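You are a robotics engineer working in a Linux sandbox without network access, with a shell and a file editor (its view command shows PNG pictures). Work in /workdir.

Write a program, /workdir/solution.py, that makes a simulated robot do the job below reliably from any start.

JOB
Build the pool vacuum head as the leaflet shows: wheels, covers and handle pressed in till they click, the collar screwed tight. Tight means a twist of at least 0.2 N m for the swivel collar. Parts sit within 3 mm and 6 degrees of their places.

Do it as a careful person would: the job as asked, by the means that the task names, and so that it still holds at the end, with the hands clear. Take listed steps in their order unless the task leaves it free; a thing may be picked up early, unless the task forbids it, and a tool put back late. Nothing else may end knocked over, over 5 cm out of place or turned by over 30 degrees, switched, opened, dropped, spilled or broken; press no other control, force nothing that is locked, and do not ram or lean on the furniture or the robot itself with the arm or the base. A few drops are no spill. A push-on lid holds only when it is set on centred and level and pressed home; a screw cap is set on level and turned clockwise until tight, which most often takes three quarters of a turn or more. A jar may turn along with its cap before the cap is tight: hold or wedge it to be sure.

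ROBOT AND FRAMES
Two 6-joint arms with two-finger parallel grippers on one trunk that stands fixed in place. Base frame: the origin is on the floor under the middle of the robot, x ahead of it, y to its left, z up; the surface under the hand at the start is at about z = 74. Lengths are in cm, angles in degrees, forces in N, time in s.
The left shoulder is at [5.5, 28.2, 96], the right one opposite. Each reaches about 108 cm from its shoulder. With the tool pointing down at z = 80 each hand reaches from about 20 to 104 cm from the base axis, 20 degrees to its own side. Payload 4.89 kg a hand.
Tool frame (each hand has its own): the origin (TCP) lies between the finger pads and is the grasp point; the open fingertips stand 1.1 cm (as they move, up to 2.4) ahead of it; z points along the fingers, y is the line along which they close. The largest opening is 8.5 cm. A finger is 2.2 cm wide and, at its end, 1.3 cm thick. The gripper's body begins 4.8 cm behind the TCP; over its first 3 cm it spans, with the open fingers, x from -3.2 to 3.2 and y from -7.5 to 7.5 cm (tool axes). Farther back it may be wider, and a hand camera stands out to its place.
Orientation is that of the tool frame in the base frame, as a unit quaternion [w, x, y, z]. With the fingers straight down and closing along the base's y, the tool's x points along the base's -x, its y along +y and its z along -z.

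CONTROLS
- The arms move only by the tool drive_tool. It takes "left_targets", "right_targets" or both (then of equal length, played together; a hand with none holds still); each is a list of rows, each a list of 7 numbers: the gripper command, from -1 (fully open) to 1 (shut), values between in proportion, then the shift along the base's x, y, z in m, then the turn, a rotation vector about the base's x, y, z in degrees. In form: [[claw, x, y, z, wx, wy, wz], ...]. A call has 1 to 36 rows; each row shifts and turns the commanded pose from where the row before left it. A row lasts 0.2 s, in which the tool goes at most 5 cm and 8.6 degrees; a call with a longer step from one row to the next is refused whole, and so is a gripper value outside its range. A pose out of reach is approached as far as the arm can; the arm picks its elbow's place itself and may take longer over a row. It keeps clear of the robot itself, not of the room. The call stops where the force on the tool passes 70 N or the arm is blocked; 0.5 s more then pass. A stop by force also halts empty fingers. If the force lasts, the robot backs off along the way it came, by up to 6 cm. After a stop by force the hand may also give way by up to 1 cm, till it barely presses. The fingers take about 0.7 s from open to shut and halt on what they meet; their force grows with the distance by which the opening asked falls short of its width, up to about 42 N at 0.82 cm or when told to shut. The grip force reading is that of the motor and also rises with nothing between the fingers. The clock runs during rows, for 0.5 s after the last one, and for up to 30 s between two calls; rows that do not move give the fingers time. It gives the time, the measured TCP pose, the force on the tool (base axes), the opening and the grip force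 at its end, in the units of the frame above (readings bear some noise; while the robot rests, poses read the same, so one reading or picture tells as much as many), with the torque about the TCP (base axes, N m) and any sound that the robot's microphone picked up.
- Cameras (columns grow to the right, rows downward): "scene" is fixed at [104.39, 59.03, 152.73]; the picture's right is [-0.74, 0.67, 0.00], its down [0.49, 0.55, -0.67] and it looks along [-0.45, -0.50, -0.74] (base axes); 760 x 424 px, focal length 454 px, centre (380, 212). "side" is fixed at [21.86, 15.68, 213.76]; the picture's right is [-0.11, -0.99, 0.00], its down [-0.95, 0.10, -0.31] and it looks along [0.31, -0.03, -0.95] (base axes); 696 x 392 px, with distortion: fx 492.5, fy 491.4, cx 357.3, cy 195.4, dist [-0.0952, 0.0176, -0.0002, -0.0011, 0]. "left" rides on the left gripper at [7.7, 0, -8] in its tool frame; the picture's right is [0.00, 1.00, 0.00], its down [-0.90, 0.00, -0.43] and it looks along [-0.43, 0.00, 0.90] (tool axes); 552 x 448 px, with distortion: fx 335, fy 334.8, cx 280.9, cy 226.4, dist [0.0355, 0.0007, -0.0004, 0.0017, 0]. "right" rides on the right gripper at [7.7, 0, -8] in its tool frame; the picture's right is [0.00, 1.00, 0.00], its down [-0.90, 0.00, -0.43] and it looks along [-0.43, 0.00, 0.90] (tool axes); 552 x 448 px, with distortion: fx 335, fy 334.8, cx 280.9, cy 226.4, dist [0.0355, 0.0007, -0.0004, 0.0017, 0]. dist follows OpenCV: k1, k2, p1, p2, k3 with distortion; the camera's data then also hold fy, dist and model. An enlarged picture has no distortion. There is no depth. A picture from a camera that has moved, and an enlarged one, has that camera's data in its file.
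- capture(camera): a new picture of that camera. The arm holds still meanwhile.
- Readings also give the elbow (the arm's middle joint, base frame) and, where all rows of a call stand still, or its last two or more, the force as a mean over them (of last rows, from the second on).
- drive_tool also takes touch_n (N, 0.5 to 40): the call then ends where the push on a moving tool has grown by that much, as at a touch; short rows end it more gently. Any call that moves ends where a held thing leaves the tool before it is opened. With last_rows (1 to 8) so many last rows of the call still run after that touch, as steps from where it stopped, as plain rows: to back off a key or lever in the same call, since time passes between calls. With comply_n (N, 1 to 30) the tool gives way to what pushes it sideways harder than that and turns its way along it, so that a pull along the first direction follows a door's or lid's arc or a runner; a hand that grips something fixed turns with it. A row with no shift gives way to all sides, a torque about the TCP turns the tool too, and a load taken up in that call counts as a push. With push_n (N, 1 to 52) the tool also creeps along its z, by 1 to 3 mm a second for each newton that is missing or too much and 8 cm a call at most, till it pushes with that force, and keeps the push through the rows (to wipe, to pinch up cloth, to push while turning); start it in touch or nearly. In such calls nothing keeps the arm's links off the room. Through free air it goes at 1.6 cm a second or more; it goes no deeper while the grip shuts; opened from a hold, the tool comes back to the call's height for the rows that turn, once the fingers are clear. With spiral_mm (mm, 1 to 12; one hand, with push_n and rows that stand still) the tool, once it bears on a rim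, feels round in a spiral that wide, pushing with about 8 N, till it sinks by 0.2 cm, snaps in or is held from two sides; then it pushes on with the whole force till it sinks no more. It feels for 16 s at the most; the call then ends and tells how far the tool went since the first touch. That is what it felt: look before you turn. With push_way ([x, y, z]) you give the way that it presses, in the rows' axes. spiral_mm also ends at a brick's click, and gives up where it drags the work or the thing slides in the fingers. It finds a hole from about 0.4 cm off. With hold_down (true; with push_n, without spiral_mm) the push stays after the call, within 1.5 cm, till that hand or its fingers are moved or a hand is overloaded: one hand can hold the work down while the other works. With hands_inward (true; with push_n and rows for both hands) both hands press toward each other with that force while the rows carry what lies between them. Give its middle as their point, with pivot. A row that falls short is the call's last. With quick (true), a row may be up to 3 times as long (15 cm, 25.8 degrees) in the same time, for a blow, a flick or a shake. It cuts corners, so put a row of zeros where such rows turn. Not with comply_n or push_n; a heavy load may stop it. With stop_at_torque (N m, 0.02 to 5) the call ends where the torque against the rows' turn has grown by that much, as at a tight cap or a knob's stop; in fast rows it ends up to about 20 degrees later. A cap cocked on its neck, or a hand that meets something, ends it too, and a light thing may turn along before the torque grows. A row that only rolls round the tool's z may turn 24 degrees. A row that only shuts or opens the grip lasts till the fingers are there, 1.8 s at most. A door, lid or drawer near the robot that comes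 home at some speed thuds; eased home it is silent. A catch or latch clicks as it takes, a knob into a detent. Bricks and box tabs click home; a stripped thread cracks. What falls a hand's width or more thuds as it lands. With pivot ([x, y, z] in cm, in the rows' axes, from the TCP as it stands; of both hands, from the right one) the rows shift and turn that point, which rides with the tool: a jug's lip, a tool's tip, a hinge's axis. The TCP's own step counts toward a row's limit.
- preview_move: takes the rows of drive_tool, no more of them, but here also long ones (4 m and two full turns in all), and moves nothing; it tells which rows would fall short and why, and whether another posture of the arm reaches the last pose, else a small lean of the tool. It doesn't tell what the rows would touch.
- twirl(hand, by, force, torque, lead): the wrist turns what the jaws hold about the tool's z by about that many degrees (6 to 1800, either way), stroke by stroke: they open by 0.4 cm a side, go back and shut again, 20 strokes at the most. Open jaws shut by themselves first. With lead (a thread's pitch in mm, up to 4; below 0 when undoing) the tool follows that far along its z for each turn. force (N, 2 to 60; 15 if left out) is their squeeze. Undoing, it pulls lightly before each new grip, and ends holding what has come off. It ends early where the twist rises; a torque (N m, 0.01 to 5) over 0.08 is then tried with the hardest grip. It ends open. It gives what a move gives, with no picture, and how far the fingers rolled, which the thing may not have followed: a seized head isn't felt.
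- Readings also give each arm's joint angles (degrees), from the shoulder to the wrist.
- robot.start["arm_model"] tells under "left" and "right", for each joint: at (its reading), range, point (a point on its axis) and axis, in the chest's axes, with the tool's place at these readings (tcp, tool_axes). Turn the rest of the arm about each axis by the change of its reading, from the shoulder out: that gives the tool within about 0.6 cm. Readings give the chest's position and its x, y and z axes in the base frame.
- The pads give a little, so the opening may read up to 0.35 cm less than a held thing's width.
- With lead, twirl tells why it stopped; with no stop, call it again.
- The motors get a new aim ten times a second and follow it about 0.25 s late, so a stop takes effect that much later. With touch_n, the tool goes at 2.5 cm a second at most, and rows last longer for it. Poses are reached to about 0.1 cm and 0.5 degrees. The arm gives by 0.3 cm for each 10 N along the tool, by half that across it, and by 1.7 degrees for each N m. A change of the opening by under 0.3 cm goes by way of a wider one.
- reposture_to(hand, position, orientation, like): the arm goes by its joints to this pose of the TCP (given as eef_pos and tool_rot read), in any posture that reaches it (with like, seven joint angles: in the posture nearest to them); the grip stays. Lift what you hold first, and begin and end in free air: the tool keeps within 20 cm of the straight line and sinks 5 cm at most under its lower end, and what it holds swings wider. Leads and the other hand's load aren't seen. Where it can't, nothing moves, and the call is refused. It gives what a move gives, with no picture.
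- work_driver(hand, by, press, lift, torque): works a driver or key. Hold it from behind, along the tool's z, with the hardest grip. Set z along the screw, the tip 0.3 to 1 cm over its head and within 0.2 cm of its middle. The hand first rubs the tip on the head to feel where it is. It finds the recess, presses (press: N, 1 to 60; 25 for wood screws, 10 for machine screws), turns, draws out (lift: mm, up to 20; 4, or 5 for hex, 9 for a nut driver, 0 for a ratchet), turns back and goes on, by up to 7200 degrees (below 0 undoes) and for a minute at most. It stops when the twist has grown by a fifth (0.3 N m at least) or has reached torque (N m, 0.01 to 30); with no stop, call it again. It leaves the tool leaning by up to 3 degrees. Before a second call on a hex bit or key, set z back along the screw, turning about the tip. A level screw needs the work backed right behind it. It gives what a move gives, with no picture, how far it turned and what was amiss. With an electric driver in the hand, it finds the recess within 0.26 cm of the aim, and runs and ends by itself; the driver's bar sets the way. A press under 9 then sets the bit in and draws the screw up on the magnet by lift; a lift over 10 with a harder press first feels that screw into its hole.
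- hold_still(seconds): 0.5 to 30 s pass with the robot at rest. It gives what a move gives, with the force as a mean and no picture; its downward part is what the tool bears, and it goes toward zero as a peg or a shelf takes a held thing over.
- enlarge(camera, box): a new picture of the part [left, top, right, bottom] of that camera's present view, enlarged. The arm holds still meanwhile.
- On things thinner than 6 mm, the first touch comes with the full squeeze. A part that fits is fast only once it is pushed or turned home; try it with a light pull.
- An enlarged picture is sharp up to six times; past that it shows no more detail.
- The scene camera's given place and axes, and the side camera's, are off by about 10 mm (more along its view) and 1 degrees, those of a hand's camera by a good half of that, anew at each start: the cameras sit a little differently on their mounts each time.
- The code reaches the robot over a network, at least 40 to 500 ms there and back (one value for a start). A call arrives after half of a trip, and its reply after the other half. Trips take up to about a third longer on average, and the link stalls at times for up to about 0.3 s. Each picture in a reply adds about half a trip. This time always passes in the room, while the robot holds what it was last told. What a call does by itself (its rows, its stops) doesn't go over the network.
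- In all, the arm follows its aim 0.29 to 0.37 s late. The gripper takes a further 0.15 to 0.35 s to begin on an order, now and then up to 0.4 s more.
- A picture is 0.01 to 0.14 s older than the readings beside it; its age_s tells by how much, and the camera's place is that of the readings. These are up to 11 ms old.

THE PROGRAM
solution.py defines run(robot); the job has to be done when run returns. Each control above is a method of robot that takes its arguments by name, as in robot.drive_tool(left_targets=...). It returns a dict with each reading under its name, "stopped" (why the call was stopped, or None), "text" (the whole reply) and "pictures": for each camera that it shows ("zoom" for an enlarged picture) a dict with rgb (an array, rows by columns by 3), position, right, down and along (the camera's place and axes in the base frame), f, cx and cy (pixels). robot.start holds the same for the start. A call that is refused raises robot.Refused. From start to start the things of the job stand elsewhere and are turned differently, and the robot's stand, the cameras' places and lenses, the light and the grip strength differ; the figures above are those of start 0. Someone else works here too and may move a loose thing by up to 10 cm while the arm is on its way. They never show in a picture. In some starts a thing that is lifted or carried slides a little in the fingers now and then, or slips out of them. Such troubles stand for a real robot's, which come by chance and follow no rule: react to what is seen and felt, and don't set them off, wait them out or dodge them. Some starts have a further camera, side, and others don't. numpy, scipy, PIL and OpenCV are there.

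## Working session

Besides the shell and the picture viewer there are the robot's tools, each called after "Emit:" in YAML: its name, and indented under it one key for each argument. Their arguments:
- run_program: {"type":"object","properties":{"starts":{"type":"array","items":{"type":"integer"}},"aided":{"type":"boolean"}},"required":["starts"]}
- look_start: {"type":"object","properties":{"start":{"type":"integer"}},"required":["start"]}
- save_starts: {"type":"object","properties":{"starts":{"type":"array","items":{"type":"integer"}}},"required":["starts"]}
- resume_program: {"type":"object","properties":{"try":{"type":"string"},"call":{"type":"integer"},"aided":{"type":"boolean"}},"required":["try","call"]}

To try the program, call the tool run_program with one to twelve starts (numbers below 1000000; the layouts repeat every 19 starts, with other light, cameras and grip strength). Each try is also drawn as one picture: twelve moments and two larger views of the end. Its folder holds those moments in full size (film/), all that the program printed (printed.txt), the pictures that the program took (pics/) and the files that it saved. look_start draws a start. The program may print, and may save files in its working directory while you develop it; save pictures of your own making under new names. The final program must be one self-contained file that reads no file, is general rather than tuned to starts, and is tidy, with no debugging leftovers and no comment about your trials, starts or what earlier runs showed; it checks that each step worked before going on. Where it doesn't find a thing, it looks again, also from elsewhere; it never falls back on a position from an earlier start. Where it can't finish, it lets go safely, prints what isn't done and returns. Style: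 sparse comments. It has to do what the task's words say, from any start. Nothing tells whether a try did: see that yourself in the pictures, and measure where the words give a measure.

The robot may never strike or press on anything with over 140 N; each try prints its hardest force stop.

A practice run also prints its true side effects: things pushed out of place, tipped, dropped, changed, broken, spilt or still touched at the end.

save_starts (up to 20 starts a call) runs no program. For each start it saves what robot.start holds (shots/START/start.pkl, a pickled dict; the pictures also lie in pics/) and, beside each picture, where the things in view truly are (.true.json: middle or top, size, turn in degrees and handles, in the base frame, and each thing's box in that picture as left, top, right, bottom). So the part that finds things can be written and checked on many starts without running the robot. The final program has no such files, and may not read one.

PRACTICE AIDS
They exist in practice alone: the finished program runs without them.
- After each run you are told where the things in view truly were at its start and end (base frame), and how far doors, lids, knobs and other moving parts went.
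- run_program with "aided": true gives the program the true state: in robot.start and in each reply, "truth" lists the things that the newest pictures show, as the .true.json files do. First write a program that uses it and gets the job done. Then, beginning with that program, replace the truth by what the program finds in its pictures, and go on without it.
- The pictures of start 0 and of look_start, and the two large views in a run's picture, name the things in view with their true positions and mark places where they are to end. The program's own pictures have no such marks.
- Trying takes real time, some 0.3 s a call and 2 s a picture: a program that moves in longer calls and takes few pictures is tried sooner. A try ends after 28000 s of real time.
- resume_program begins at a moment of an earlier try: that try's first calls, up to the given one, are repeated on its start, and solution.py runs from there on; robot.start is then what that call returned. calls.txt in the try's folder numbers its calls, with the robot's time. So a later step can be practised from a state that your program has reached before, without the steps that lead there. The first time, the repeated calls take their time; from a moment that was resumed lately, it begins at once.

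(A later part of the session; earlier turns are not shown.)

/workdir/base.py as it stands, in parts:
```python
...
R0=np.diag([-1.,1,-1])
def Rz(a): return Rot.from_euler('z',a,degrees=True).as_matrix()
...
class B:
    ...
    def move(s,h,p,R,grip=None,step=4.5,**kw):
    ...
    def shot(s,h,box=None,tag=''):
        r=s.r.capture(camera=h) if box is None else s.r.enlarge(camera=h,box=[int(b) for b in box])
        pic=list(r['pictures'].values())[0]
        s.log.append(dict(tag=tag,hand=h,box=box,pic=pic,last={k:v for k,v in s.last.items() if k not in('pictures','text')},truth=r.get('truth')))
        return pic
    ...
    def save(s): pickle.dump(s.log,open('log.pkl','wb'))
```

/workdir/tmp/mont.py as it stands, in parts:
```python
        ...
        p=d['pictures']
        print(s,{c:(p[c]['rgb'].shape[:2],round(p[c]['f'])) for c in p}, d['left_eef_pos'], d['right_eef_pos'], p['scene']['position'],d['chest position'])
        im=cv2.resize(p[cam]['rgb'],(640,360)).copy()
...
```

View /workdir/tmp/a.png

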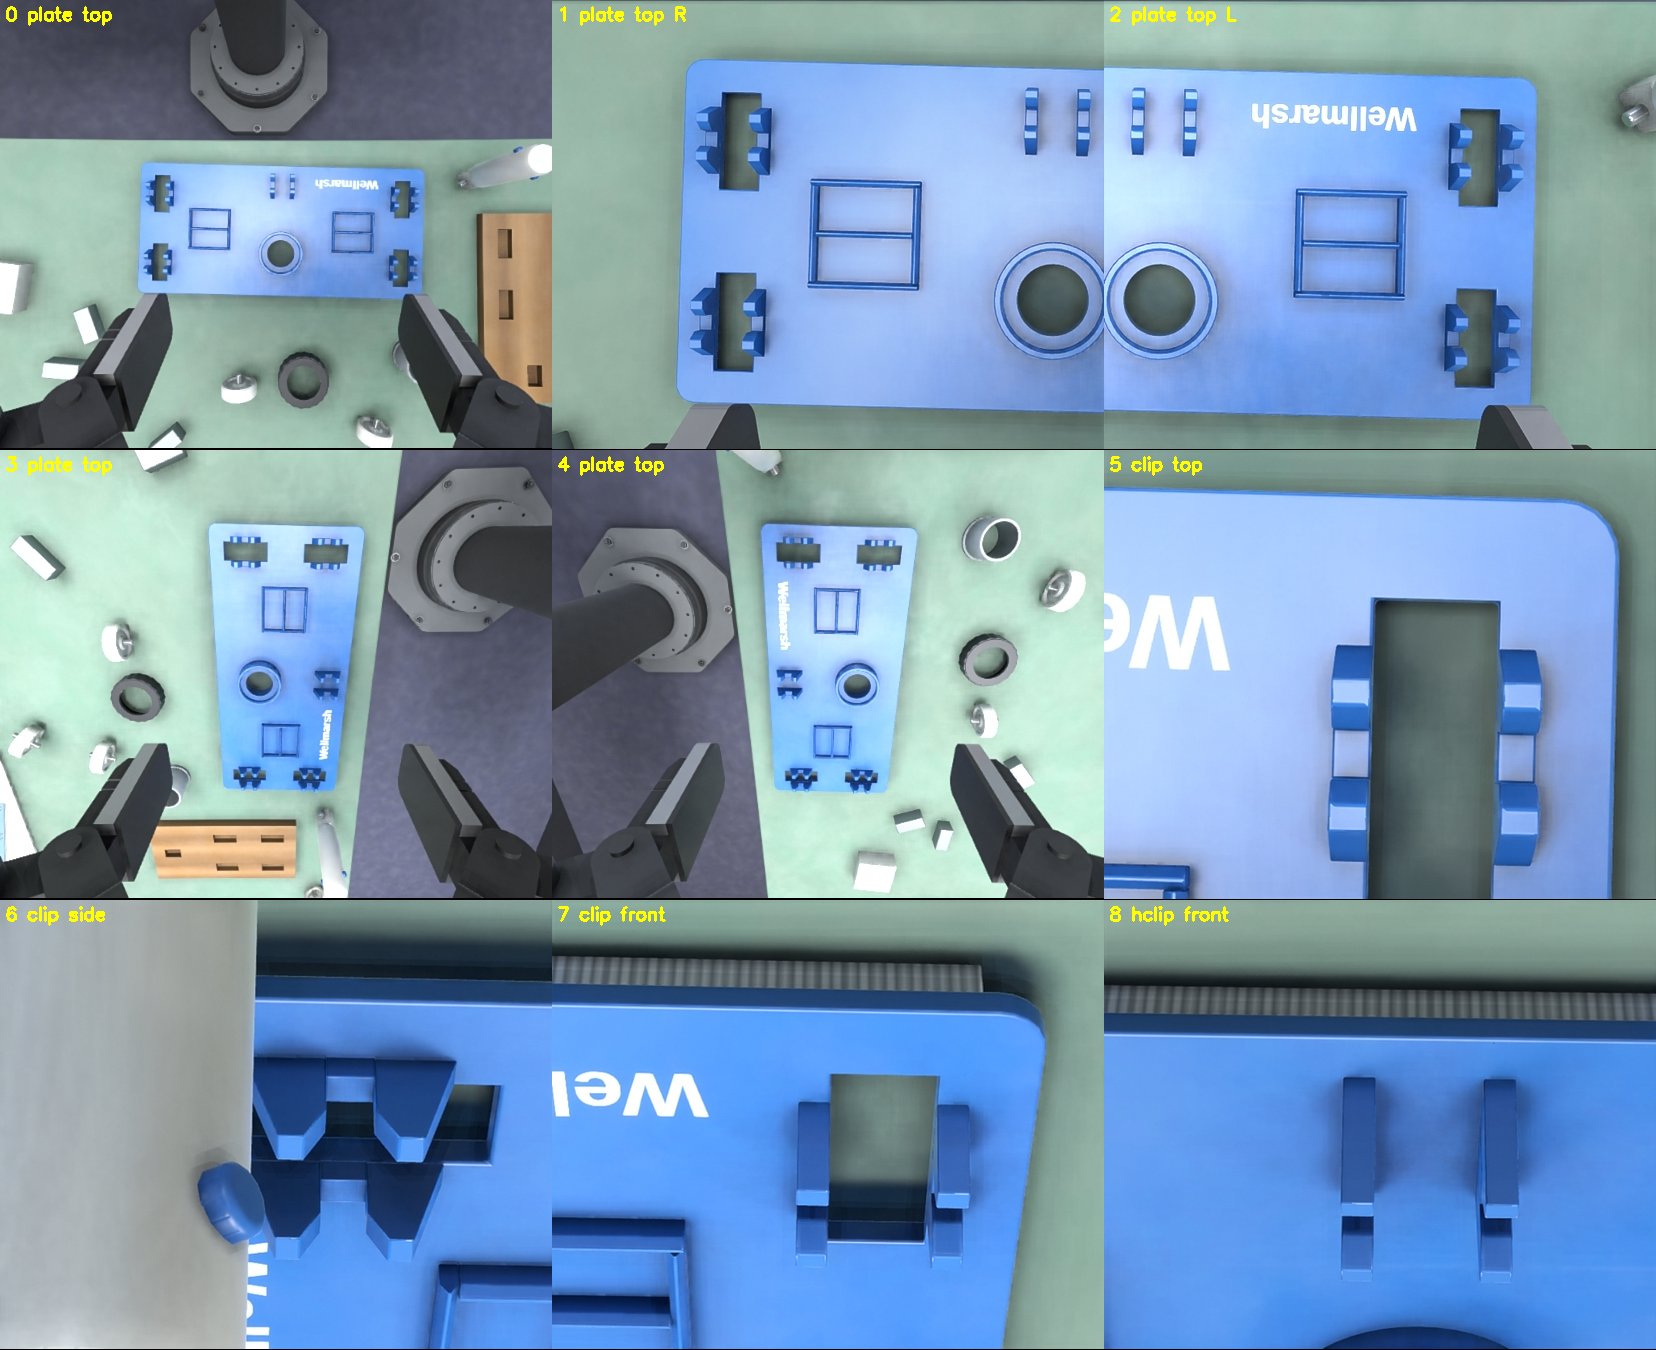

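View /workdir/tmp/b.png

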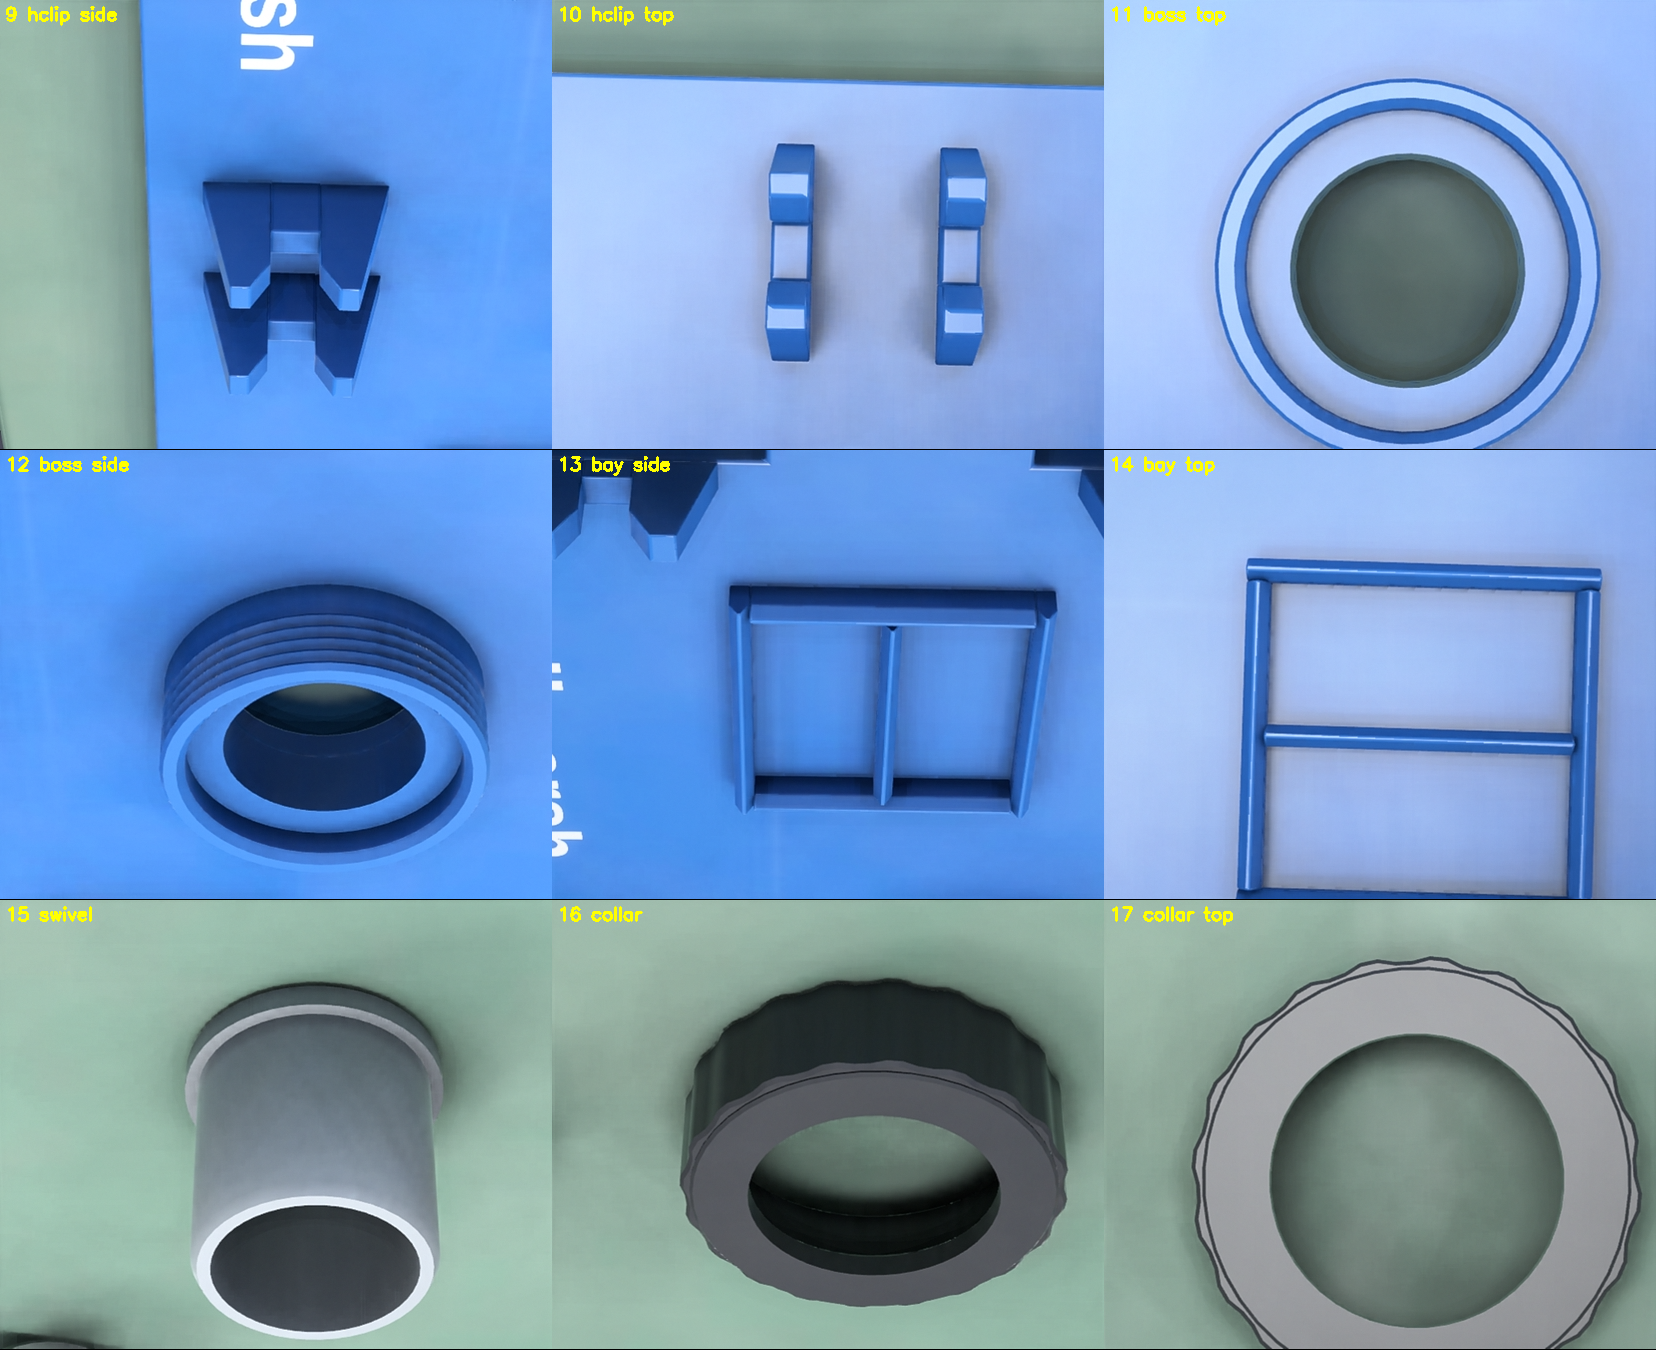

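View /workdir/tmp/c.png

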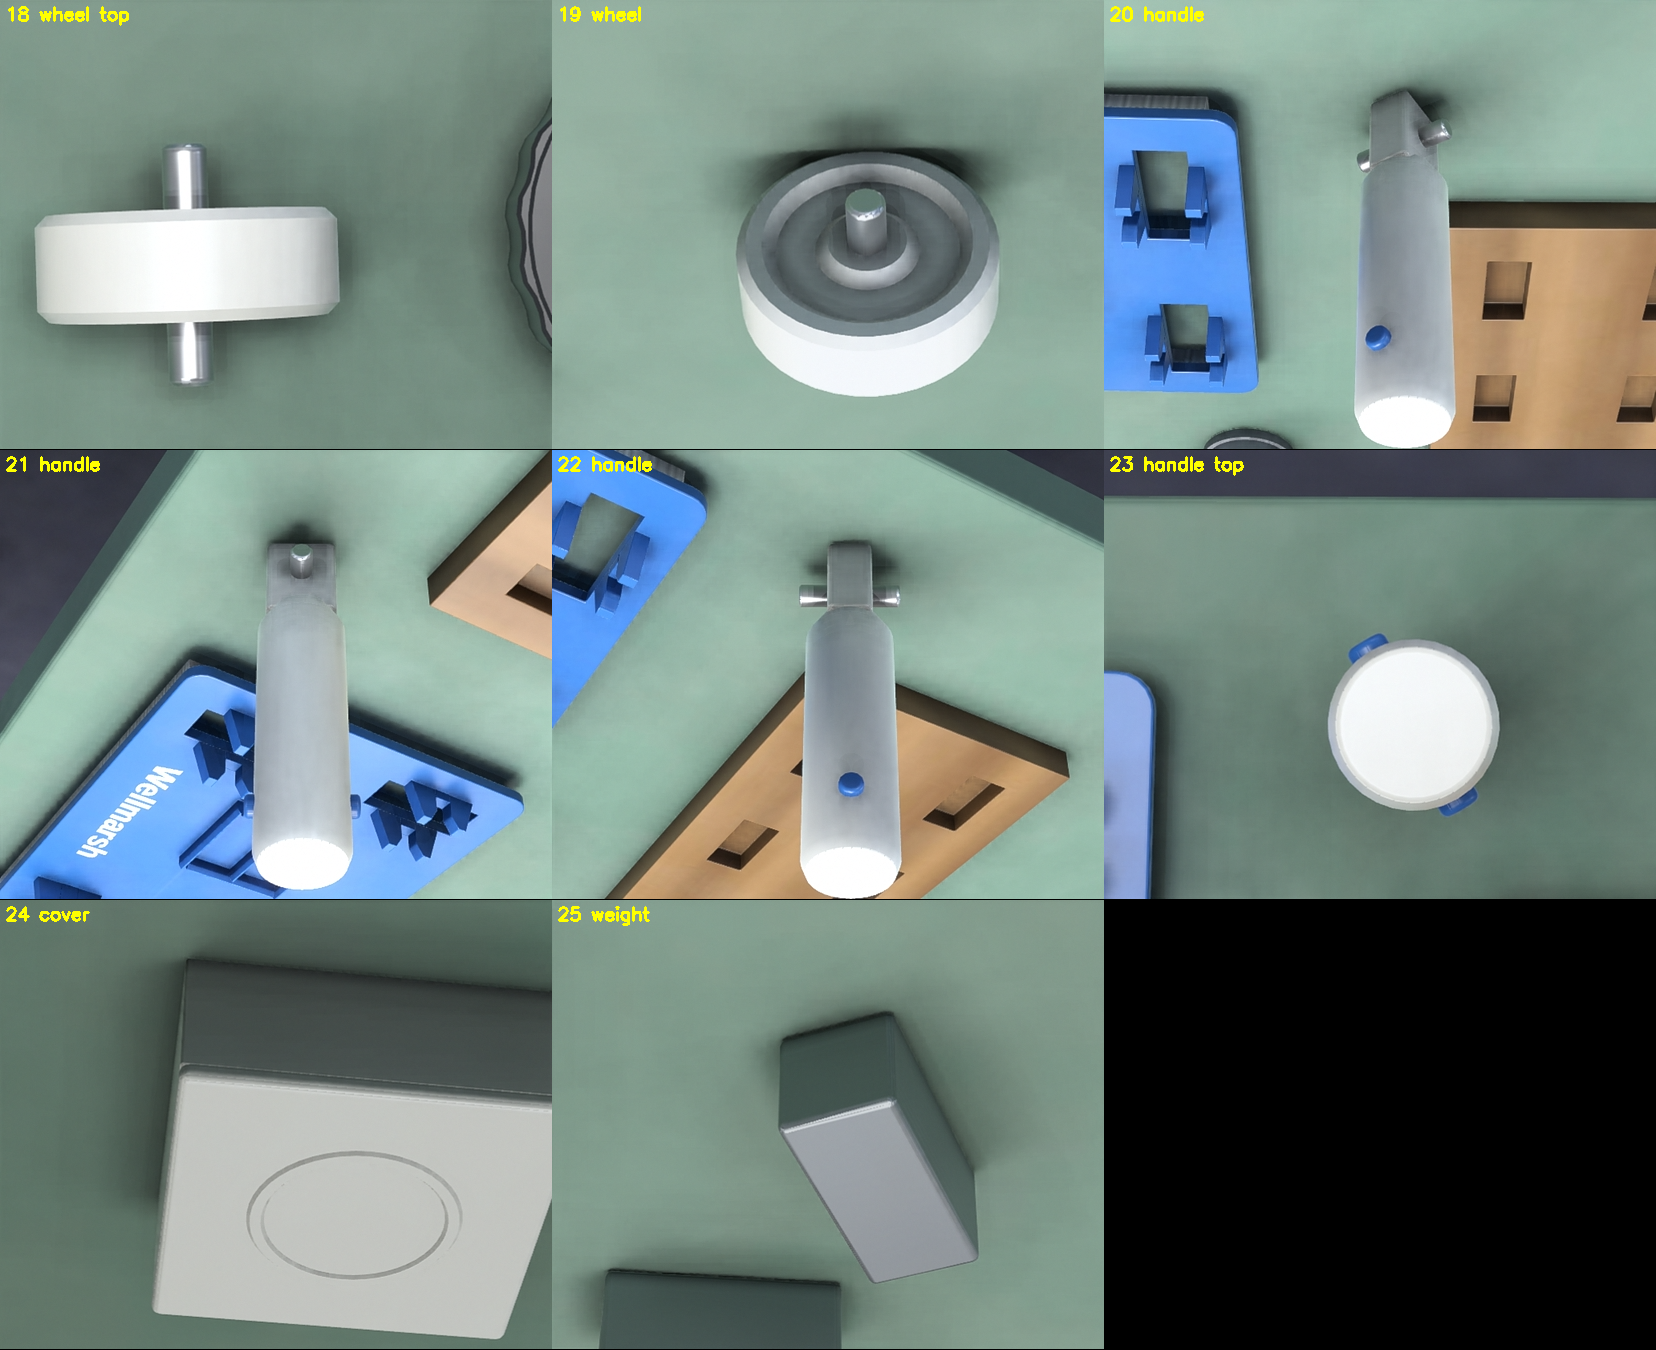

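```bash
cd /workdir; cat > tmp/rect.py <<'E'
import sys,pickle,numpy as np,cv2
from PIL import Image
log=pickle.load(open('runs/004_start0/log.pkl','rb'))
def rect(pic,z,c,yaw,half,sc):
    R=np.stack([pic['right'],pic['down'],pic['along']],1)
    u,v=np.meshgrid(np.arange(-half[0],half[0],1/sc),np.arange(-half[1],half[1],1/sc))
    a=np.radians(yaw)
    P=np.stack([c[0]+u*np.cos(a)+v*np.sin(a),c[1]+u*np.sin(a)-v*np.cos(a),0*u+z],-1)
    Q=(P-pic['position'])@R
    im=cv2.remap(pic['rgb'],(pic['f']*Q[...,0]/Q[...,2]+pic['cx']).astype('f4'),(pic['f']*Q[...,1]/Q[...,2]+pic['cy']).astype('f4'),cv2.INTER_CUBIC)
    return im
a=rect(log[1]['pic'],75.6,[55,7.2],-91,[18,9],45)
b=rect(log[2]['pic'],75.6,[55,7.2],-91,[18,9],45)
a[:,:810]=b[:,:810]
for k in range(-18,19):
    cv2.line(a,(810+45*k,0),(810+45*k,810),(255,0,0) if k%5==0 else (90,90,90),1)
for k in range(-9,10):
    cv2.line(a,(0,405+45*k),(1620,405+45*k),(255,0,0) if k%5==0 else (90,90,90),1)
Image.fromarray(a).save('tmp/a.png')
for i in (1,5,11,18): print({k:v for k,v in log[i]['pic'].items() if k!='rgb'},log[i]['box'],log[i]['pic']['rgb'].shape)
print(log[5]['truth'])
E
python3 tmp/rect.py; python3 - <<'E'
import json,glob,collections
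c=collections.Counter()
for f in glob.glob('/workdir/shots/*/pics/*.true.json'):
    for t in json.load(open(f))['things']: c[(t['name'],tuple(t['size']),tuple(t['foot_top_z']),t['tilt'])]+=1
for k,v in sorted(c.items()): print(k,v)
E
```

```text
{'position': array([ 55.02,   7.22, 113.58]), 'right': array([ 2.9e-03,  1.0e+00, -3.0e-04]), 'down': array([ 1.    , -0.0029,  0.0026]), 'along': array([ 2.6e-03, -3.0e-04, -1.0e+00]), 'f': 886.8, 'cx': 501.5, 'cy': 228.2, 'age_s': 0.055} [100, 140, 290, 310] (449, 552, 3)
{'position': array([ 50.95,  20.96, 102.12]), 'right': array([0.0022, 1.    , 0.0019]), 'down': array([ 1.    , -0.0022, -0.0027]), 'along': array([-0.0027,  0.0019, -1.    ]), 'f': 2011.4, 'cx': 305.3, 'cy': 238.8, 'age_s': 0.025} [230, 187, 322, 261] (449, 552, 3)
{'position': array([ 57.53,   7.14, 102.02]), 'right': array([-0.0051,  1.    ,  0.0031]), 'down': array([1.    , 0.0051, 0.0024]), 'along': array([ 0.0024,  0.0031, -1.    ]), 'f': 2011.4, 'cx': 305.3, 'cy': 238.8, 'age_s': 0.054} [230, 187, 322, 261] (449, 552, 3)
{'position': array([ 72.74,   4.06, 101.64]), 'right': array([-3.2e-03,  1.0e+00, -7.0e-04]), 'down': array([0.9999, 0.0032, 0.0101]), 'along': array([ 1.01e-02, -7.00e-04, -1.00e+00]), 'f': 2011.4, 'cx': 305.3, 'cy': 238.8, 'age_s': 0.04} [230, 187, 322, 261] (449, 552, 3)
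[{'name': 'vacuum plate', 'centre': [55.0, 7.2, 75.8], 'size': [33.0, 15.2, 3.6], 'yaw': -91.0, 'tilt': 0, 'foot_top_z': [74.0, 77.6]}, {'name': 'steel weight', 'centre': [79.5, -6.1, 74.9], 'size': [4.0, 1.8, 1.8], 'yaw': 128.0, 'tilt': 0, 'foot_top_z': [74.0, 75.8]}, {'name': 'steel weight', 'centre': [71.0, -17.8, 74.9], 'size': [4.0, 1.8, 1.8], 'yaw': -96.0, 'tilt': 0, 'foot_top_z': [74.0, 75.8]}, {'name': 'steel weight', 'centre': [81.4, -18.5, 74.9], 'size': [4.0, 1.8, 1.8], 'yaw': 179.0, 'tilt': 0, 'foot_top_z': [74.0, 75.8]}, {'name': 'steel weight', 'centre': [65.9, -15.1, 74.9], 'size': [4.0, 1.8, 1.8], 'yaw': 20.0, 'tilt': 0, 'foot_top_z': [74.0, 75.8]}, {'name': 'hose swivel', 'centre': [69.8, 22.4, 76.0], 'size': [4.1, 4.1, 4.0], 'yaw': -139.0, 'tilt': 0, 'foot_top_z': [74.0, 78.0]}, {'name': 'vacuum wheel', 'centre': [77.8, 17.6, 76.0], 'size': [3.2, 3.9, 3.9], 'yaw': 165.0, 'tilt': 0, 'foot_top_z': [74.0, 77.9]}, {'name': 'vacuum wheel', 'centre': [49.7, 45.7, 76.0], 'size': [3.2, 3.9, 3.9], 'yaw': 126.0, 'tilt': 0, 'foot_top_z': [74.0, 77.9]}, {'name': 'vacuum wheel', 'centre': [73.0, 2.4, 76.0], 'size': [3.2, 3.9, 3.9], 'yaw': -178.0, 'tilt': 0, 'foot_top_z': [74.0, 77.9]}, {'name': 'vacuum wheel', 'centre': [86.5, 15.1, 76.0], 'size': [3.2, 3.9, 3.9], 'yaw': -36.0, 'tilt': 0, 'foot_top_z': [74.0, 77.9]}, {'name': 'weight cover', 'centre': [61.3, -25.3, 75.1], 'size': [5.6, 5.6, 2.3], 'yaw': 172.0, 'tilt': 0, 'foot_top_z': [74.0, 76.3]}, {'name': 'weight cover', 'centre': [69.5, -38.5, 75.1], 'size': [5.6, 5.6, 2.3], 'yaw': -24.0, 'tilt': 0, 'foot_top_z': [74.0, 76.3]}, {'name': 'swivel collar', 'centre': [72.4, 9.7, 74.9], 'size': [5.9, 5.9, 1.8], 'yaw': -71.0, 'tilt': 0, 'foot_top_z': [74.0, 75.8]}, {'name': 'pole handle', 'centre': [48.9, 29.2, 79.9],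 'size': [3.2, 3.2, 11.8], 'yaw': 121.0, 'tilt': 0, 'foot_top_z': [74.0, 85.8]}, {'name': 'parts holder', 'centre': [63.8, 36.0, 74.6], 'size': [11.0, 21.5, 1.3], 'yaw': -90.0, 'tilt': 0, 'foot_top_z': [74.0, 75.3]}]
('hose swivel', (4.1, 4.1, 4.0), (74.0, 78.0), 0) 76
('parts holder', (11.0, 21.5, 1.3), (74.0, 75.3), 0) 76
('pole handle', (3.2, 3.2, 11.8), (74.0, 85.8), 0) 76
('steel weight', (4.0, 1.8, 1.8), (74.0, 75.8), 0) 304
('swivel collar', (5.9, 5.9, 1.8), (74.0, 75.8), 0) 76
('vacuum plate', (33.0, 15.2, 3.6), (74.0, 77.6), 0) 76
('vacuum wheel', (3.2, 3.9, 3.9), (72.8, 78.2), 117) 4
('vacuum wheel', (3.2, 3.9, 3.9), (73.2, 78.7), 135) 4
('vacuum wheel', (3.2, 3.9, 3.9), (74.0, 77.9), 0) 296
('weight cover', (5.6, 5.6, 2.3), (74.0, 76.3), 0) 152
```

View /workdir/tmp/a.png

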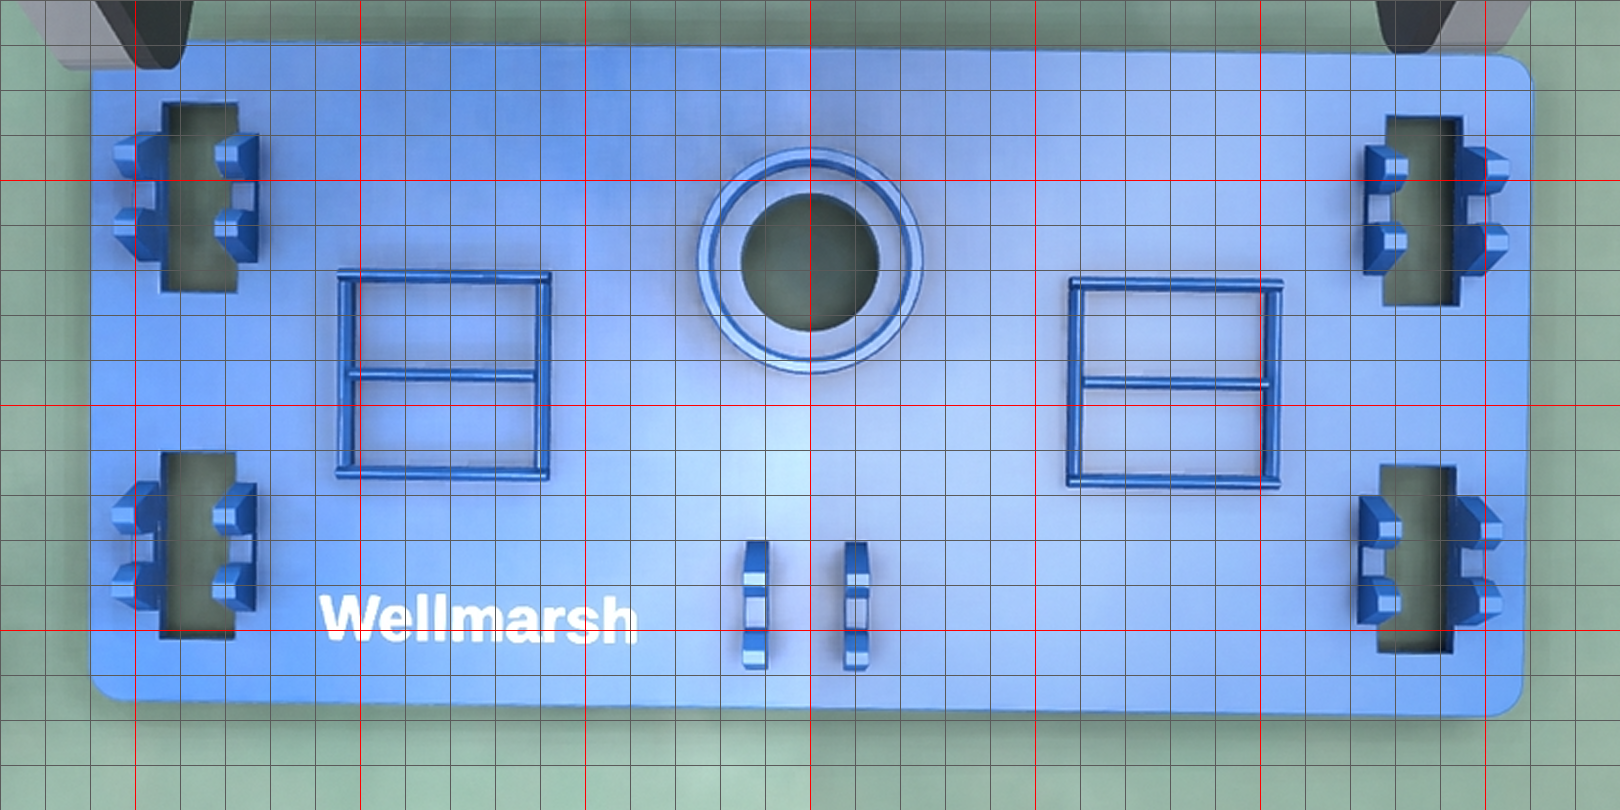

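```bash
cd /workdir; cat > tmp/ba.py <<'E'
import sys,pickle,numpy as np,cv2
from PIL import Image
from scipy.spatial.transform import Rotation as Rot
from scipy.optimize import least_squares
log=pickle.load(open('runs/004_start0/log.pkl','rb'))
def prep(pic):
    im=pic['rgb']
    if 'dist' in pic:
        K=np.array([[pic['f'],0,pic['cx']],[0,pic['fy'],pic['cy']],[0,0,1]]); K2=K.copy(); K2[1,1]=pic['f']
        im=cv2.undistort(im,K,np.array(pic['dist']),None,K2)
    R=np.stack([pic['right'],pic['down'],pic['along']],1); u,_,vt=np.linalg.svd(R)
    return dict(im=im,R=u@vt,p=np.array(pic['position']),f=pic['f'],c=np.array([pic['cx'],pic['cy']]))
V=[prep(l['pic']) for l in log]
offs={'a':[(0,0),(552,0),(1104,0),(0,450),(552,450),(1104,450),(0,900),(552,900),(1104,900)]}
def px(i,x,y):
    o=offs['a'][i%9]; return (i,x-o[0],y-o[1])
# manual points, plate frame: x to robot's right, y away from robot
obs=[]
def add(name,*a): obs.append((name,)+px(*a))
add('slotLN_in_near',2,1459,109);add('slotLN_out_near',2,1501,110);add('slotLN_in_far',2,1458,206);add('slotLN_out_far',2,1499,207)
add('slotLF_in_near',2,1456,289);add('slotLF_out_near',2,1497,290);add('slotLF_in_far',2,1454,386);add('slotLF_out_far',2,1495,387)
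add('slotRN_out_near',1,721,93);add('slotRN_in_near',1,762,94);add('slotRN_out_far',1,719,189);add('slotRN_in_far',1,759,190)
add('slotRF_out_near',1,716,272);add('slotRF_in_near',1,757,273);add('slotRF_out_far',1,714,370);add('slotRF_in_far',1,754,371)
add('slotLN_in_near',5,1372,598);add('slotLN_out_near',5,1501,601)
add('slotLN_in_near',7,831,1074);add('slotLN_out_near',7,940,1076);add('slotLN_in_far',7,826,1241);add('slotLN_out_far',7,925,1243)
add('slotLN_out_far',6,502,1085);add('slotLN_in_far',6,492,1163)
add('slotRF_out_far',3,224,541);add('slotRF_out_near',3,268,543);add('slotRN_out_far',3,304,544);add('slotRN_out_near',3,349,545)
add('slotLN_out_near',4,776,541);add('slotLN_out_far',4,820,542);add('slotLF_out_near',4,857,544);add('slotLF_out_far',4,902,545)
add('boss',11,1408,268);add('boss',12,325,767);add('boss',1,1053,300);add('boss',2,1159,300);add('boss',3,259,683);add('boss',4,857,686)
def pt(name,d):
    if name=='boss': return np.array([0,d[4],d[5]])
    a,b,c=name[4:].split('_')
    sx=-1 if a[0]=='L' else 1; sy=-1 if a[1]=='N' else 1
    return np.array([sx*(d[0]+(d[2] if b=='out' else -d[2])),sy*d[1]+(d[3] if c=='far' else -d[3]),0])
def res(x):
    dR=Rot.from_rotvec(x[3:6]).as_matrix(); Ro=Rot.from_euler('z',x[10]).as_matrix()
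    r=[]
    for name,i,u,v in obs:
        w=V[i]; P=Ro@pt(name,x[11:])+x[7:10]
        Q=(P-w['p']-w['R']@x[:3])@(w['R']@dR)
        r+=list((w['f']*(1+x[6])*Q[:2]/Q[2]+w['c']-[u,v])/w['f']*Q[2])
    return np.array(r+[x[6]*FS])
for FS in (0,1000):
    s=least_squares(res,[0,0,0,0,0,0,0,55,7.2,75.4,np.radians(-91),14,4,.85,2.15,3.2,1.3])
    print(np.round(s.x,3),np.degrees(s.x[[3,4,5,10]]),np.sqrt(np.mean(s.fun**2)))
print(np.round(s.fun[:-1].reshape(-1,2),2).T)
E
python3 tmp/ba.py
```

```text
[-1.6900e-01 -7.8000e-02  6.7300e-01  1.3000e-02  2.0000e-03 -7.0000e-03
 -4.2000e-02  5.5057e+01  7.1470e+00  7.5404e+01 -1.5940e+00  1.3973e+01
  3.9680e+00  8.8800e-01  2.1510e+00  2.5750e+00  1.2670e+00] [  0.73138443   0.09768149  -0.37427665 -91.30608737] 0.03882902744087875
[-1.8900e-01 -1.2800e-01 -8.5500e-01  1.0000e-02  2.0000e-03 -6.0000e-03
 -0.0000e+00  5.5075e+01  7.1470e+00  7.5367e+01 -1.5940e+00  1.3965e+01
  3.9700e+00  9.0100e-01  2.1560e+00  2.5610e+00  1.3360e+00] [  0.59066741   0.12117868  -0.35959907 -91.31924162] 0.044164572887802074
[[ 0.07  0.02  0.01  0.    0.01  0.01 -0.   -0.01 -0.   -0.   -0.04  0.
  -0.01 -0.01 -0.05 -0.01 -0.01  0.02 -0.05  0.03 -0.05  0.03  0.02 -0.02
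  -0.04 -0.06  0.03 -0.09  0.04  0.06  0.06 -0.04  0.02 -0.01 -0.    0.02
   0.04  0.03]
 [-0.03 -0.03 -0.   -0.   -0.03 -0.03  0.01  0.01 -0.07 -0.07  0.01  0.01
  -0.02 -0.02 -0.02 -0.01  0.03  0.04 -0.02 -0.01 -0.03 -0.03 -0.05  0.01
   0.06 -0.02 -0.03 -0.01  0.06  0.09  0.01  0.04  0.06 -0.14 -0.02 -0.02
   0.19  0.07]]
```

```bash
cd /workdir; cat > tmp/ex2.py <<'E'
def run(robot):
    b=B(robot)
    sc=robot.start['pictures']['scene']
    b.move('right',[50,-45,110],R0)
    def box(P,r):
        Q=(np.array(P)-sc['position'])@np.stack([sc['right'],sc['down'],sc['along']],1)
        u,v=sc['f']*Q[:2]/Q[2]+[sc['cx'],sc['cy']]; h=r*sc['f']/Q[2]
        return [u-h*1.78,v-h,u+h*1.78,v+h]
    P=np.array([62,14,98.])
    d=P-sc['position']; d/=np.linalg.norm(d)
    z=np.array([0,0,-1.]); z-=d*(z@d); z/=np.linalg.norm(z)
    Ra=np.stack([d,np.cross(z,d),z],1)
    b.move('left',P,Ra); b.move('left',P,Ra)
    for g in (-1,-0.5,0,0.5,1):
        b.last=robot.drive_tool(left_targets=[[g,0,0,0,0,0,0]]); b.grip['left']=g
        print(g,b.last['left_finger_gap'],b.last['left_finger_force'],b.last['t'],b.last['left_eef_pos'])
        b.shot('scene',box(P-5*z,8),'front %g'%g)
        b.shot('left',None,'hand %g'%g)
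    b.move('left',P,Ra@Rz(90),grip=0); 
    b.shot('scene',box(P-8*z,12),'side')
    b.move('left',[62,30,95],R0,grip=-1)
    def rep(t): print(t,b.last['t'],b.last['left_eef_pos'],b.last['left_tool_rot'],b.last['left_ft_force'],b.last['left_finger_gap'],b.last['stopped'])
    rep('arrive')
    for i in range(3):
        b.last=robot.drive_tool(left_targets=[[-1,0,0,0,0,0,0]]); rep('zero')
    b.last=robot.hold_still(seconds=1); rep('hold')
    for i in range(6):
        b.last=robot.drive_tool(left_targets=[[-1,0.0005,0,0,0,0,0]]); rep('x+.05')
    for i in range(6):
        b.last=robot.drive_tool(left_targets=[[-1,0,0,-0.01,0,0,0]]); rep('z-1')
    for i in range(4):
        b.last=robot.drive_tool(left_targets=[[-1,0,0,-0.005,0,0,0]]*2,touch_n=5); rep('z-1 touch')
    for g in (-1,-0.5,0,0.5,1):
        b.move('left',[55,54,79],R0,grip=g); b.last=robot.drive_tool(left_targets=[[g,0,0,0,0,0,0]]*4); rep('above')
        b.last=robot.drive_tool(left_targets=[[g,0,0,-0.002,0,0,0]]*25,touch_n=3); rep('touch')
        print(b.last['text'] if g==0 else '')
        b.move('left',[55,54,79],R0)
    print(robot.preview_move(left_targets=[[1,0.6,0,0,0,0,0]])['text'])
    print(robot.preview_move(left_targets=[[1,0.1,0,0,0,0,0]]))
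    b.save()
E
cat base.py tmp/ex2.py > solution.py
```

```text
(no output)
```

Emit:
run_program:
  starts: [0]

```text
start 0: the program ran to its end; ended at 80 s after 63 calls; force stops 0; side effects: none; picture: runs/005_start0/film.png
truly, at the start (base frame, cm): vacuum plate middle [55.0, 7.2, 75.8], turned -91.0 degrees; steel weight middle [79.5, -6.1, 74.9], turned 128.0 degrees; steel weight middle [71.0, -17.8, 74.9], turned -96.0 degrees; steel weight middle [81.4, -18.5, 74.9], turned 179.0 degrees; steel weight middle [65.9, -15.1, 74.9], turned 20.0 degrees; hose swivel middle [69.8, 22.4, 76.0], turned -139.0 degrees; vacuum wheel middle [77.8, 17.6, 76.0], turned 165.0 degrees; vacuum wheel middle [49.7, 45.7, 76.0], turned 126.0 degrees; vacuum wheel middle [73.0, 2.4, 76.0], turned -178.0 degrees; vacuum wheel middle [86.5, 15.1, 76.0], turned -36.0 degrees; weight cover middle [61.3, -25.3, 75.1], turned 172.0 degrees; weight cover middle [69.5, -38.5, 75.1], turned -24.0 degrees; swivel collar middle [72.4, 9.7, 74.9], turned -71.0 degrees; pole handle middle [48.9, 29.2, 79.9], turned 121.0 degrees; parts holder middle [63.8, 36.0, 74.6], turned -90.0 degrees
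truly, at the end (base frame, cm): vacuum plate middle [55.0, 7.2, 75.8], turned -91.0 degrees; steel weight middle [79.5, -6.1, 74.9], turned 128.0 degrees; steel weight middle [71.0, -17.8, 74.9], turned -96.0 degrees; steel weight middle [81.4, -18.5, 74.9], turned 179.0 degrees; steel weight middle [65.9, -15.1, 74.9], turned 20.0 degrees; hose swivel middle [69.8, 22.4, 76.0], turned -139.0 degrees; vacuum wheel middle [77.8, 17.6, 76.0], turned 165.0 degrees; vacuum wheel middle [49.7, 45.7, 76.0], turned 126.0 degrees; vacuum wheel middle [73.0, 2.4, 76.0], turned -178.0 degrees; vacuum wheel middle [86.5, 15.1, 76.0], turned -36.0 degrees; weight cover middle [61.3, -25.3, 75.1], turned 172.0 degrees; weight cover middle [69.5, -38.5, 75.1], turned -24.0 degrees; swivel collar middle [72.4, 9.7, 74.9], turned -71.0 degrees; pole handle middle [48.9, 29.2, 79.9], turned 121.0 degrees; parts holder middle [63.8, 36.0, 74.6], turned -90.0 degrees
98] [-0.002, -0.003, 1.0, 0.001] [0.8, -0.3, -0.4] 6.45 None
touch 55.6 [55.06, 54.02, 75.79] [-0.002, -0.003, 1.0, 0.001] [0.5, -0.2, 1.3] 6.45 stopped in row 18 (left hand): the force on the tool changed by as much as was asked; the commanded pose now lies on the row's line, as far along as the tool got

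above 59.6 [55.05, 53.89, 79.03] [0.001, -0.003, 1.0, -0.001] [0.4, 0.1, 0.5] 4.21 None
touch 63.4 [54.99, 53.92, 76.21] [0.001, -0.003, 1.0, -0.001] [-0.5, -0.5, 0.9] 4.21 stopped in row 16 (left hand): the force on the tool changed by as much as was asked; the commanded pose now lies on the row's line, as far along as the tool got
t: 63.4
left_eef_pos: [54.99, 53.92, 76.21]
left_tool_rot: [0.001, -0.003, 1.0, -0.001]
left_ft_force: [-0.5, -0.5, 0.9]
left_ft_torque: [0.03, 0.01, 0.01]
left_finger_gap: 4.21
left_finger_force: 0.0
left_joint angles: [-29.2, 26.0, 0.0, 123.4, 149.5, 89.9, -28.8]
left_elbow: [22.81, 50.51, 134.15]
right_eef_pos: [49.61, -44.68, 110.04]
right_tool_rot: [0.0, 0.0, 1.0, 0.001]
right_ft_force: [0.2, -0.1, 0.3]
right_ft_torque: [-0.03, 0.01, -0.01]
right_finger_gap: 8.52
right_finger_force: 0.0
right_joint angles: [-21.4, -10.1, 0.0, 105.4, 95.3, 89.9, -21.4]
right_elbow: [-0.88, -38.52, 137.95]
left joints allow a turn about the tool's z of: [140.0, -200.0]
chest position: [-0.01, 0.01, 96.0]
chest axes: [[1.0, 0.0, 0.0], [0.0, 1.0, 0.0], [0.0, 0.0, 1.0]]
stopped in row 16 (left hand): the force on the tool changed by as much as was asked; the commanded pose now lies on the row's line, as far along as the tool got
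above 67.5 [55.07, 54.02, 78.96] [-0.002, 0.002, 1.0, 0.002] [0.4, -1.4, -0.4] 2.12 None
touch 71.1 [54.89, 53.97, 76.42] [-0.002, 0.002, 1.0, 0.002] [-0.3, 0.3, 1.3] 2.12 stopped in row 15 (left hand): the force on the tool changed by as much as was asked; the commanded pose now lies on the row's line, as far along as the tool got

above 75.1 [55.01, 54.02, 79.01] [-0.002, 0.002, 1.0, 0.002] [0.9, 0.3, 0.2] 0.0 None
touch 78.8 [55.25, 53.98, 76.38] [-0.002, 0.002, 1.0, 0.002] [0.1, -1.1, 1.0] 0.0 stopped in row 16 (left hand): the force on the tool changed by as much as was asked; the commanded pose now lies on the row's line, as far along as the tool got

left hand would fall short: row 1 (row 1: joint 3 at its end (1 is at the shoulder); short by 17.2 cm and 0.0 degrees; no clear posture reaches the last pose from here)
{'stopped': None, 'text': 'every row is in reach', 'every row is in reach': '', 'pictures': {}}
```

```bash
cd /workdir; head -32 runs/005_start0/printed.txt | cut -c1-150; python3 - <<'E'
import sys,pickle,numpy as np,cv2
from PIL import Image
log=pickle.load(open('/workdir/runs/005_start0/log.pkl','rb'))
W=Image.new('RGB',(760*2,424*3))
for k,i in enumerate([0,2,4,8,10]):
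    im=log[i]['pic']['rgb'].copy(); pic=log[i]['pic']
    P=np.array(log[i]['last']['left_eef_pos']); d=(P-pic['position'])@pic['along']; s=pic['f']/d
    im=np.clip(255*(im/255.)**0.6,0,255).astype('u1')
    cv2.line(im,(10,20),(int(10+5*s),20),(255,0,0),2); print(s)
    W.paste(Image.fromarray(im),((k%2)*760,(k//2)*424))
W.paste(Image.fromarray(log[5]['pic']['rgb']),(760,848))
W.save('/workdir/tmp/a.png')
E
```

```text
-1 8.52 0.1 6.3 [62.03, 14.12, 98.0]
-0.5 6.42 0.1 7.9 [62.03, 14.12, 98.0]
0 4.21 0.1 9.7 [62.03, 14.13, 98.0]
0.5 2.13 0.0 11.3 [62.03, 14.12, 98.0]
1 0.0 30.7 13.1 [62.03, 14.12, 98.0]
arrive 18.9 [61.88, 29.76, 94.9] [-0.001, 0.0, 1.0, 0.001] [-0.2, 0.1, 0.0] 8.51 None
zero 19.9 [61.89, 29.77, 94.89] [-0.001, 0.0, 1.0, 0.002] [0.6, -0.4, -0.5] 8.51 None
zero 20.8 [61.89, 29.77, 94.89] [-0.001, 0.0, 1.0, 0.002] [-0.2, 0.0, 0.3] 8.51 None
zero 21.7 [61.89, 29.77, 94.89] [-0.001, 0.0, 1.0, 0.002] [0.1, 0.8, 0.3] 8.51 None
hold 23.3 [61.89, 29.77, 94.89] [-0.001, 0.0, 1.0, 0.002] [0.1, -0.2, 0.0] 8.51 None
x+.05 24.2 [61.88, 29.9, 94.89] [-0.001, 0.0, 1.0, 0.002] [-0.5, 0.4, -0.3] 8.51 None
x+.05 25.1 [61.94, 29.98, 94.9] [-0.001, 0.0, 1.0, 0.002] [-0.2, -1.3, 0.1] 8.51 None
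x+.05 26.0 [62.06, 29.97, 95.0] [-0.001, 0.0, 1.0, 0.002] [-0.5, 0.0, -0.1] 8.51 None
x+.05 27.0 [62.04, 29.97, 94.99] [-0.001, 0.0, 1.0, 0.002] [-0.1, 0.0, 0.3] 8.51 None
x+.05 27.9 [62.19, 30.0, 94.98] [-0.001, 0.0, 1.0, 0.002] [0.0, -0.1, 0.2] 8.51 None
x+.05 28.8 [62.18, 30.0, 94.97] [-0.001, 0.0, 1.0, 0.002] [0.5, -0.6, 0.2] 8.51 None
z-1 29.7 [62.24, 30.03, 94.12] [-0.001, 0.0, 1.0, 0.002] [-1.2, -0.4, 1.4] 8.51 None
z-1 30.6 [62.24, 30.02, 93.14] [-0.001, 0.0, 1.0, 0.002] [0.0, -0.3, 0.2] 8.51 None
z-1 31.6 [62.19, 29.96, 92.14] [-0.001, 0.0, 1.0, 0.002] [0.1, -0.1, -0.1] 8.51 None
z-1 32.5 [62.22, 29.93, 91.1] [-0.001, 0.0, 1.0, 0.002] [1.1, 0.0, 0.0] 8.51 None
z-1 33.4 [62.21, 29.96, 90.13] [-0.001, 0.0, 1.0, 0.002] [0.4, 0.6, 0.4] 8.51 None
z-1 34.3 [62.2, 29.93, 89.04] [-0.001, 0.0, 1.0, 0.002] [0.4, -0.4, -0.4] 8.51 None
z-1 touch 35.4 [62.16, 29.85, 88.13] [-0.001, 0.0, 1.0, 0.002] [-0.1, 0.7, 0.4] 8.51 None
z-1 touch 36.6 [62.15, 29.87, 87.1] [-0.001, 0.0, 1.0, 0.002] [-0.4, 0.1, 0.0] 8.51 None
z-1 touch 37.7 [62.11, 29.92, 86.17] [-0.001, 0.0, 1.0, 0.002] [-0.5, 0.1, 0.7] 8.51 None
z-1 touch 38.8 [62.2, 29.97, 85.07] [-0.001, 0.0, 1.0, 0.002] [-0.7, -0.2, 0.2] 8.51 None
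above 42.3 [54.58, 54.2, 78.58] [0.0, 0.001, 1.0, -0.002] [0.8, -0.2, -0.2] 8.51 None
touch 47.4 [55.06, 53.96, 75.09] [0.0, 0.001, 1.0, -0.001] [1.3, 0.6, 0.8] 8.51 stopped in row 23 (left hand): the force on the tool changed by as muc

above 51.4 [55.09, 54.07, 78.98] [-0.002, -0.003, 1.0, 0.001] [0.8, -0.3, -0.4] 6.45 None
touch 55.6 [55.06, 54.02, 75.79] [-0.002, -0.003, 1.0, 0.001] [0.5, -0.2, 1.3] 6.45 stopped in row 18 (left hand): the force on the tool changed by as

26.391170450238292
26.391170450238292
26.392784525337124
26.391170450238292
17.36018349093509
```

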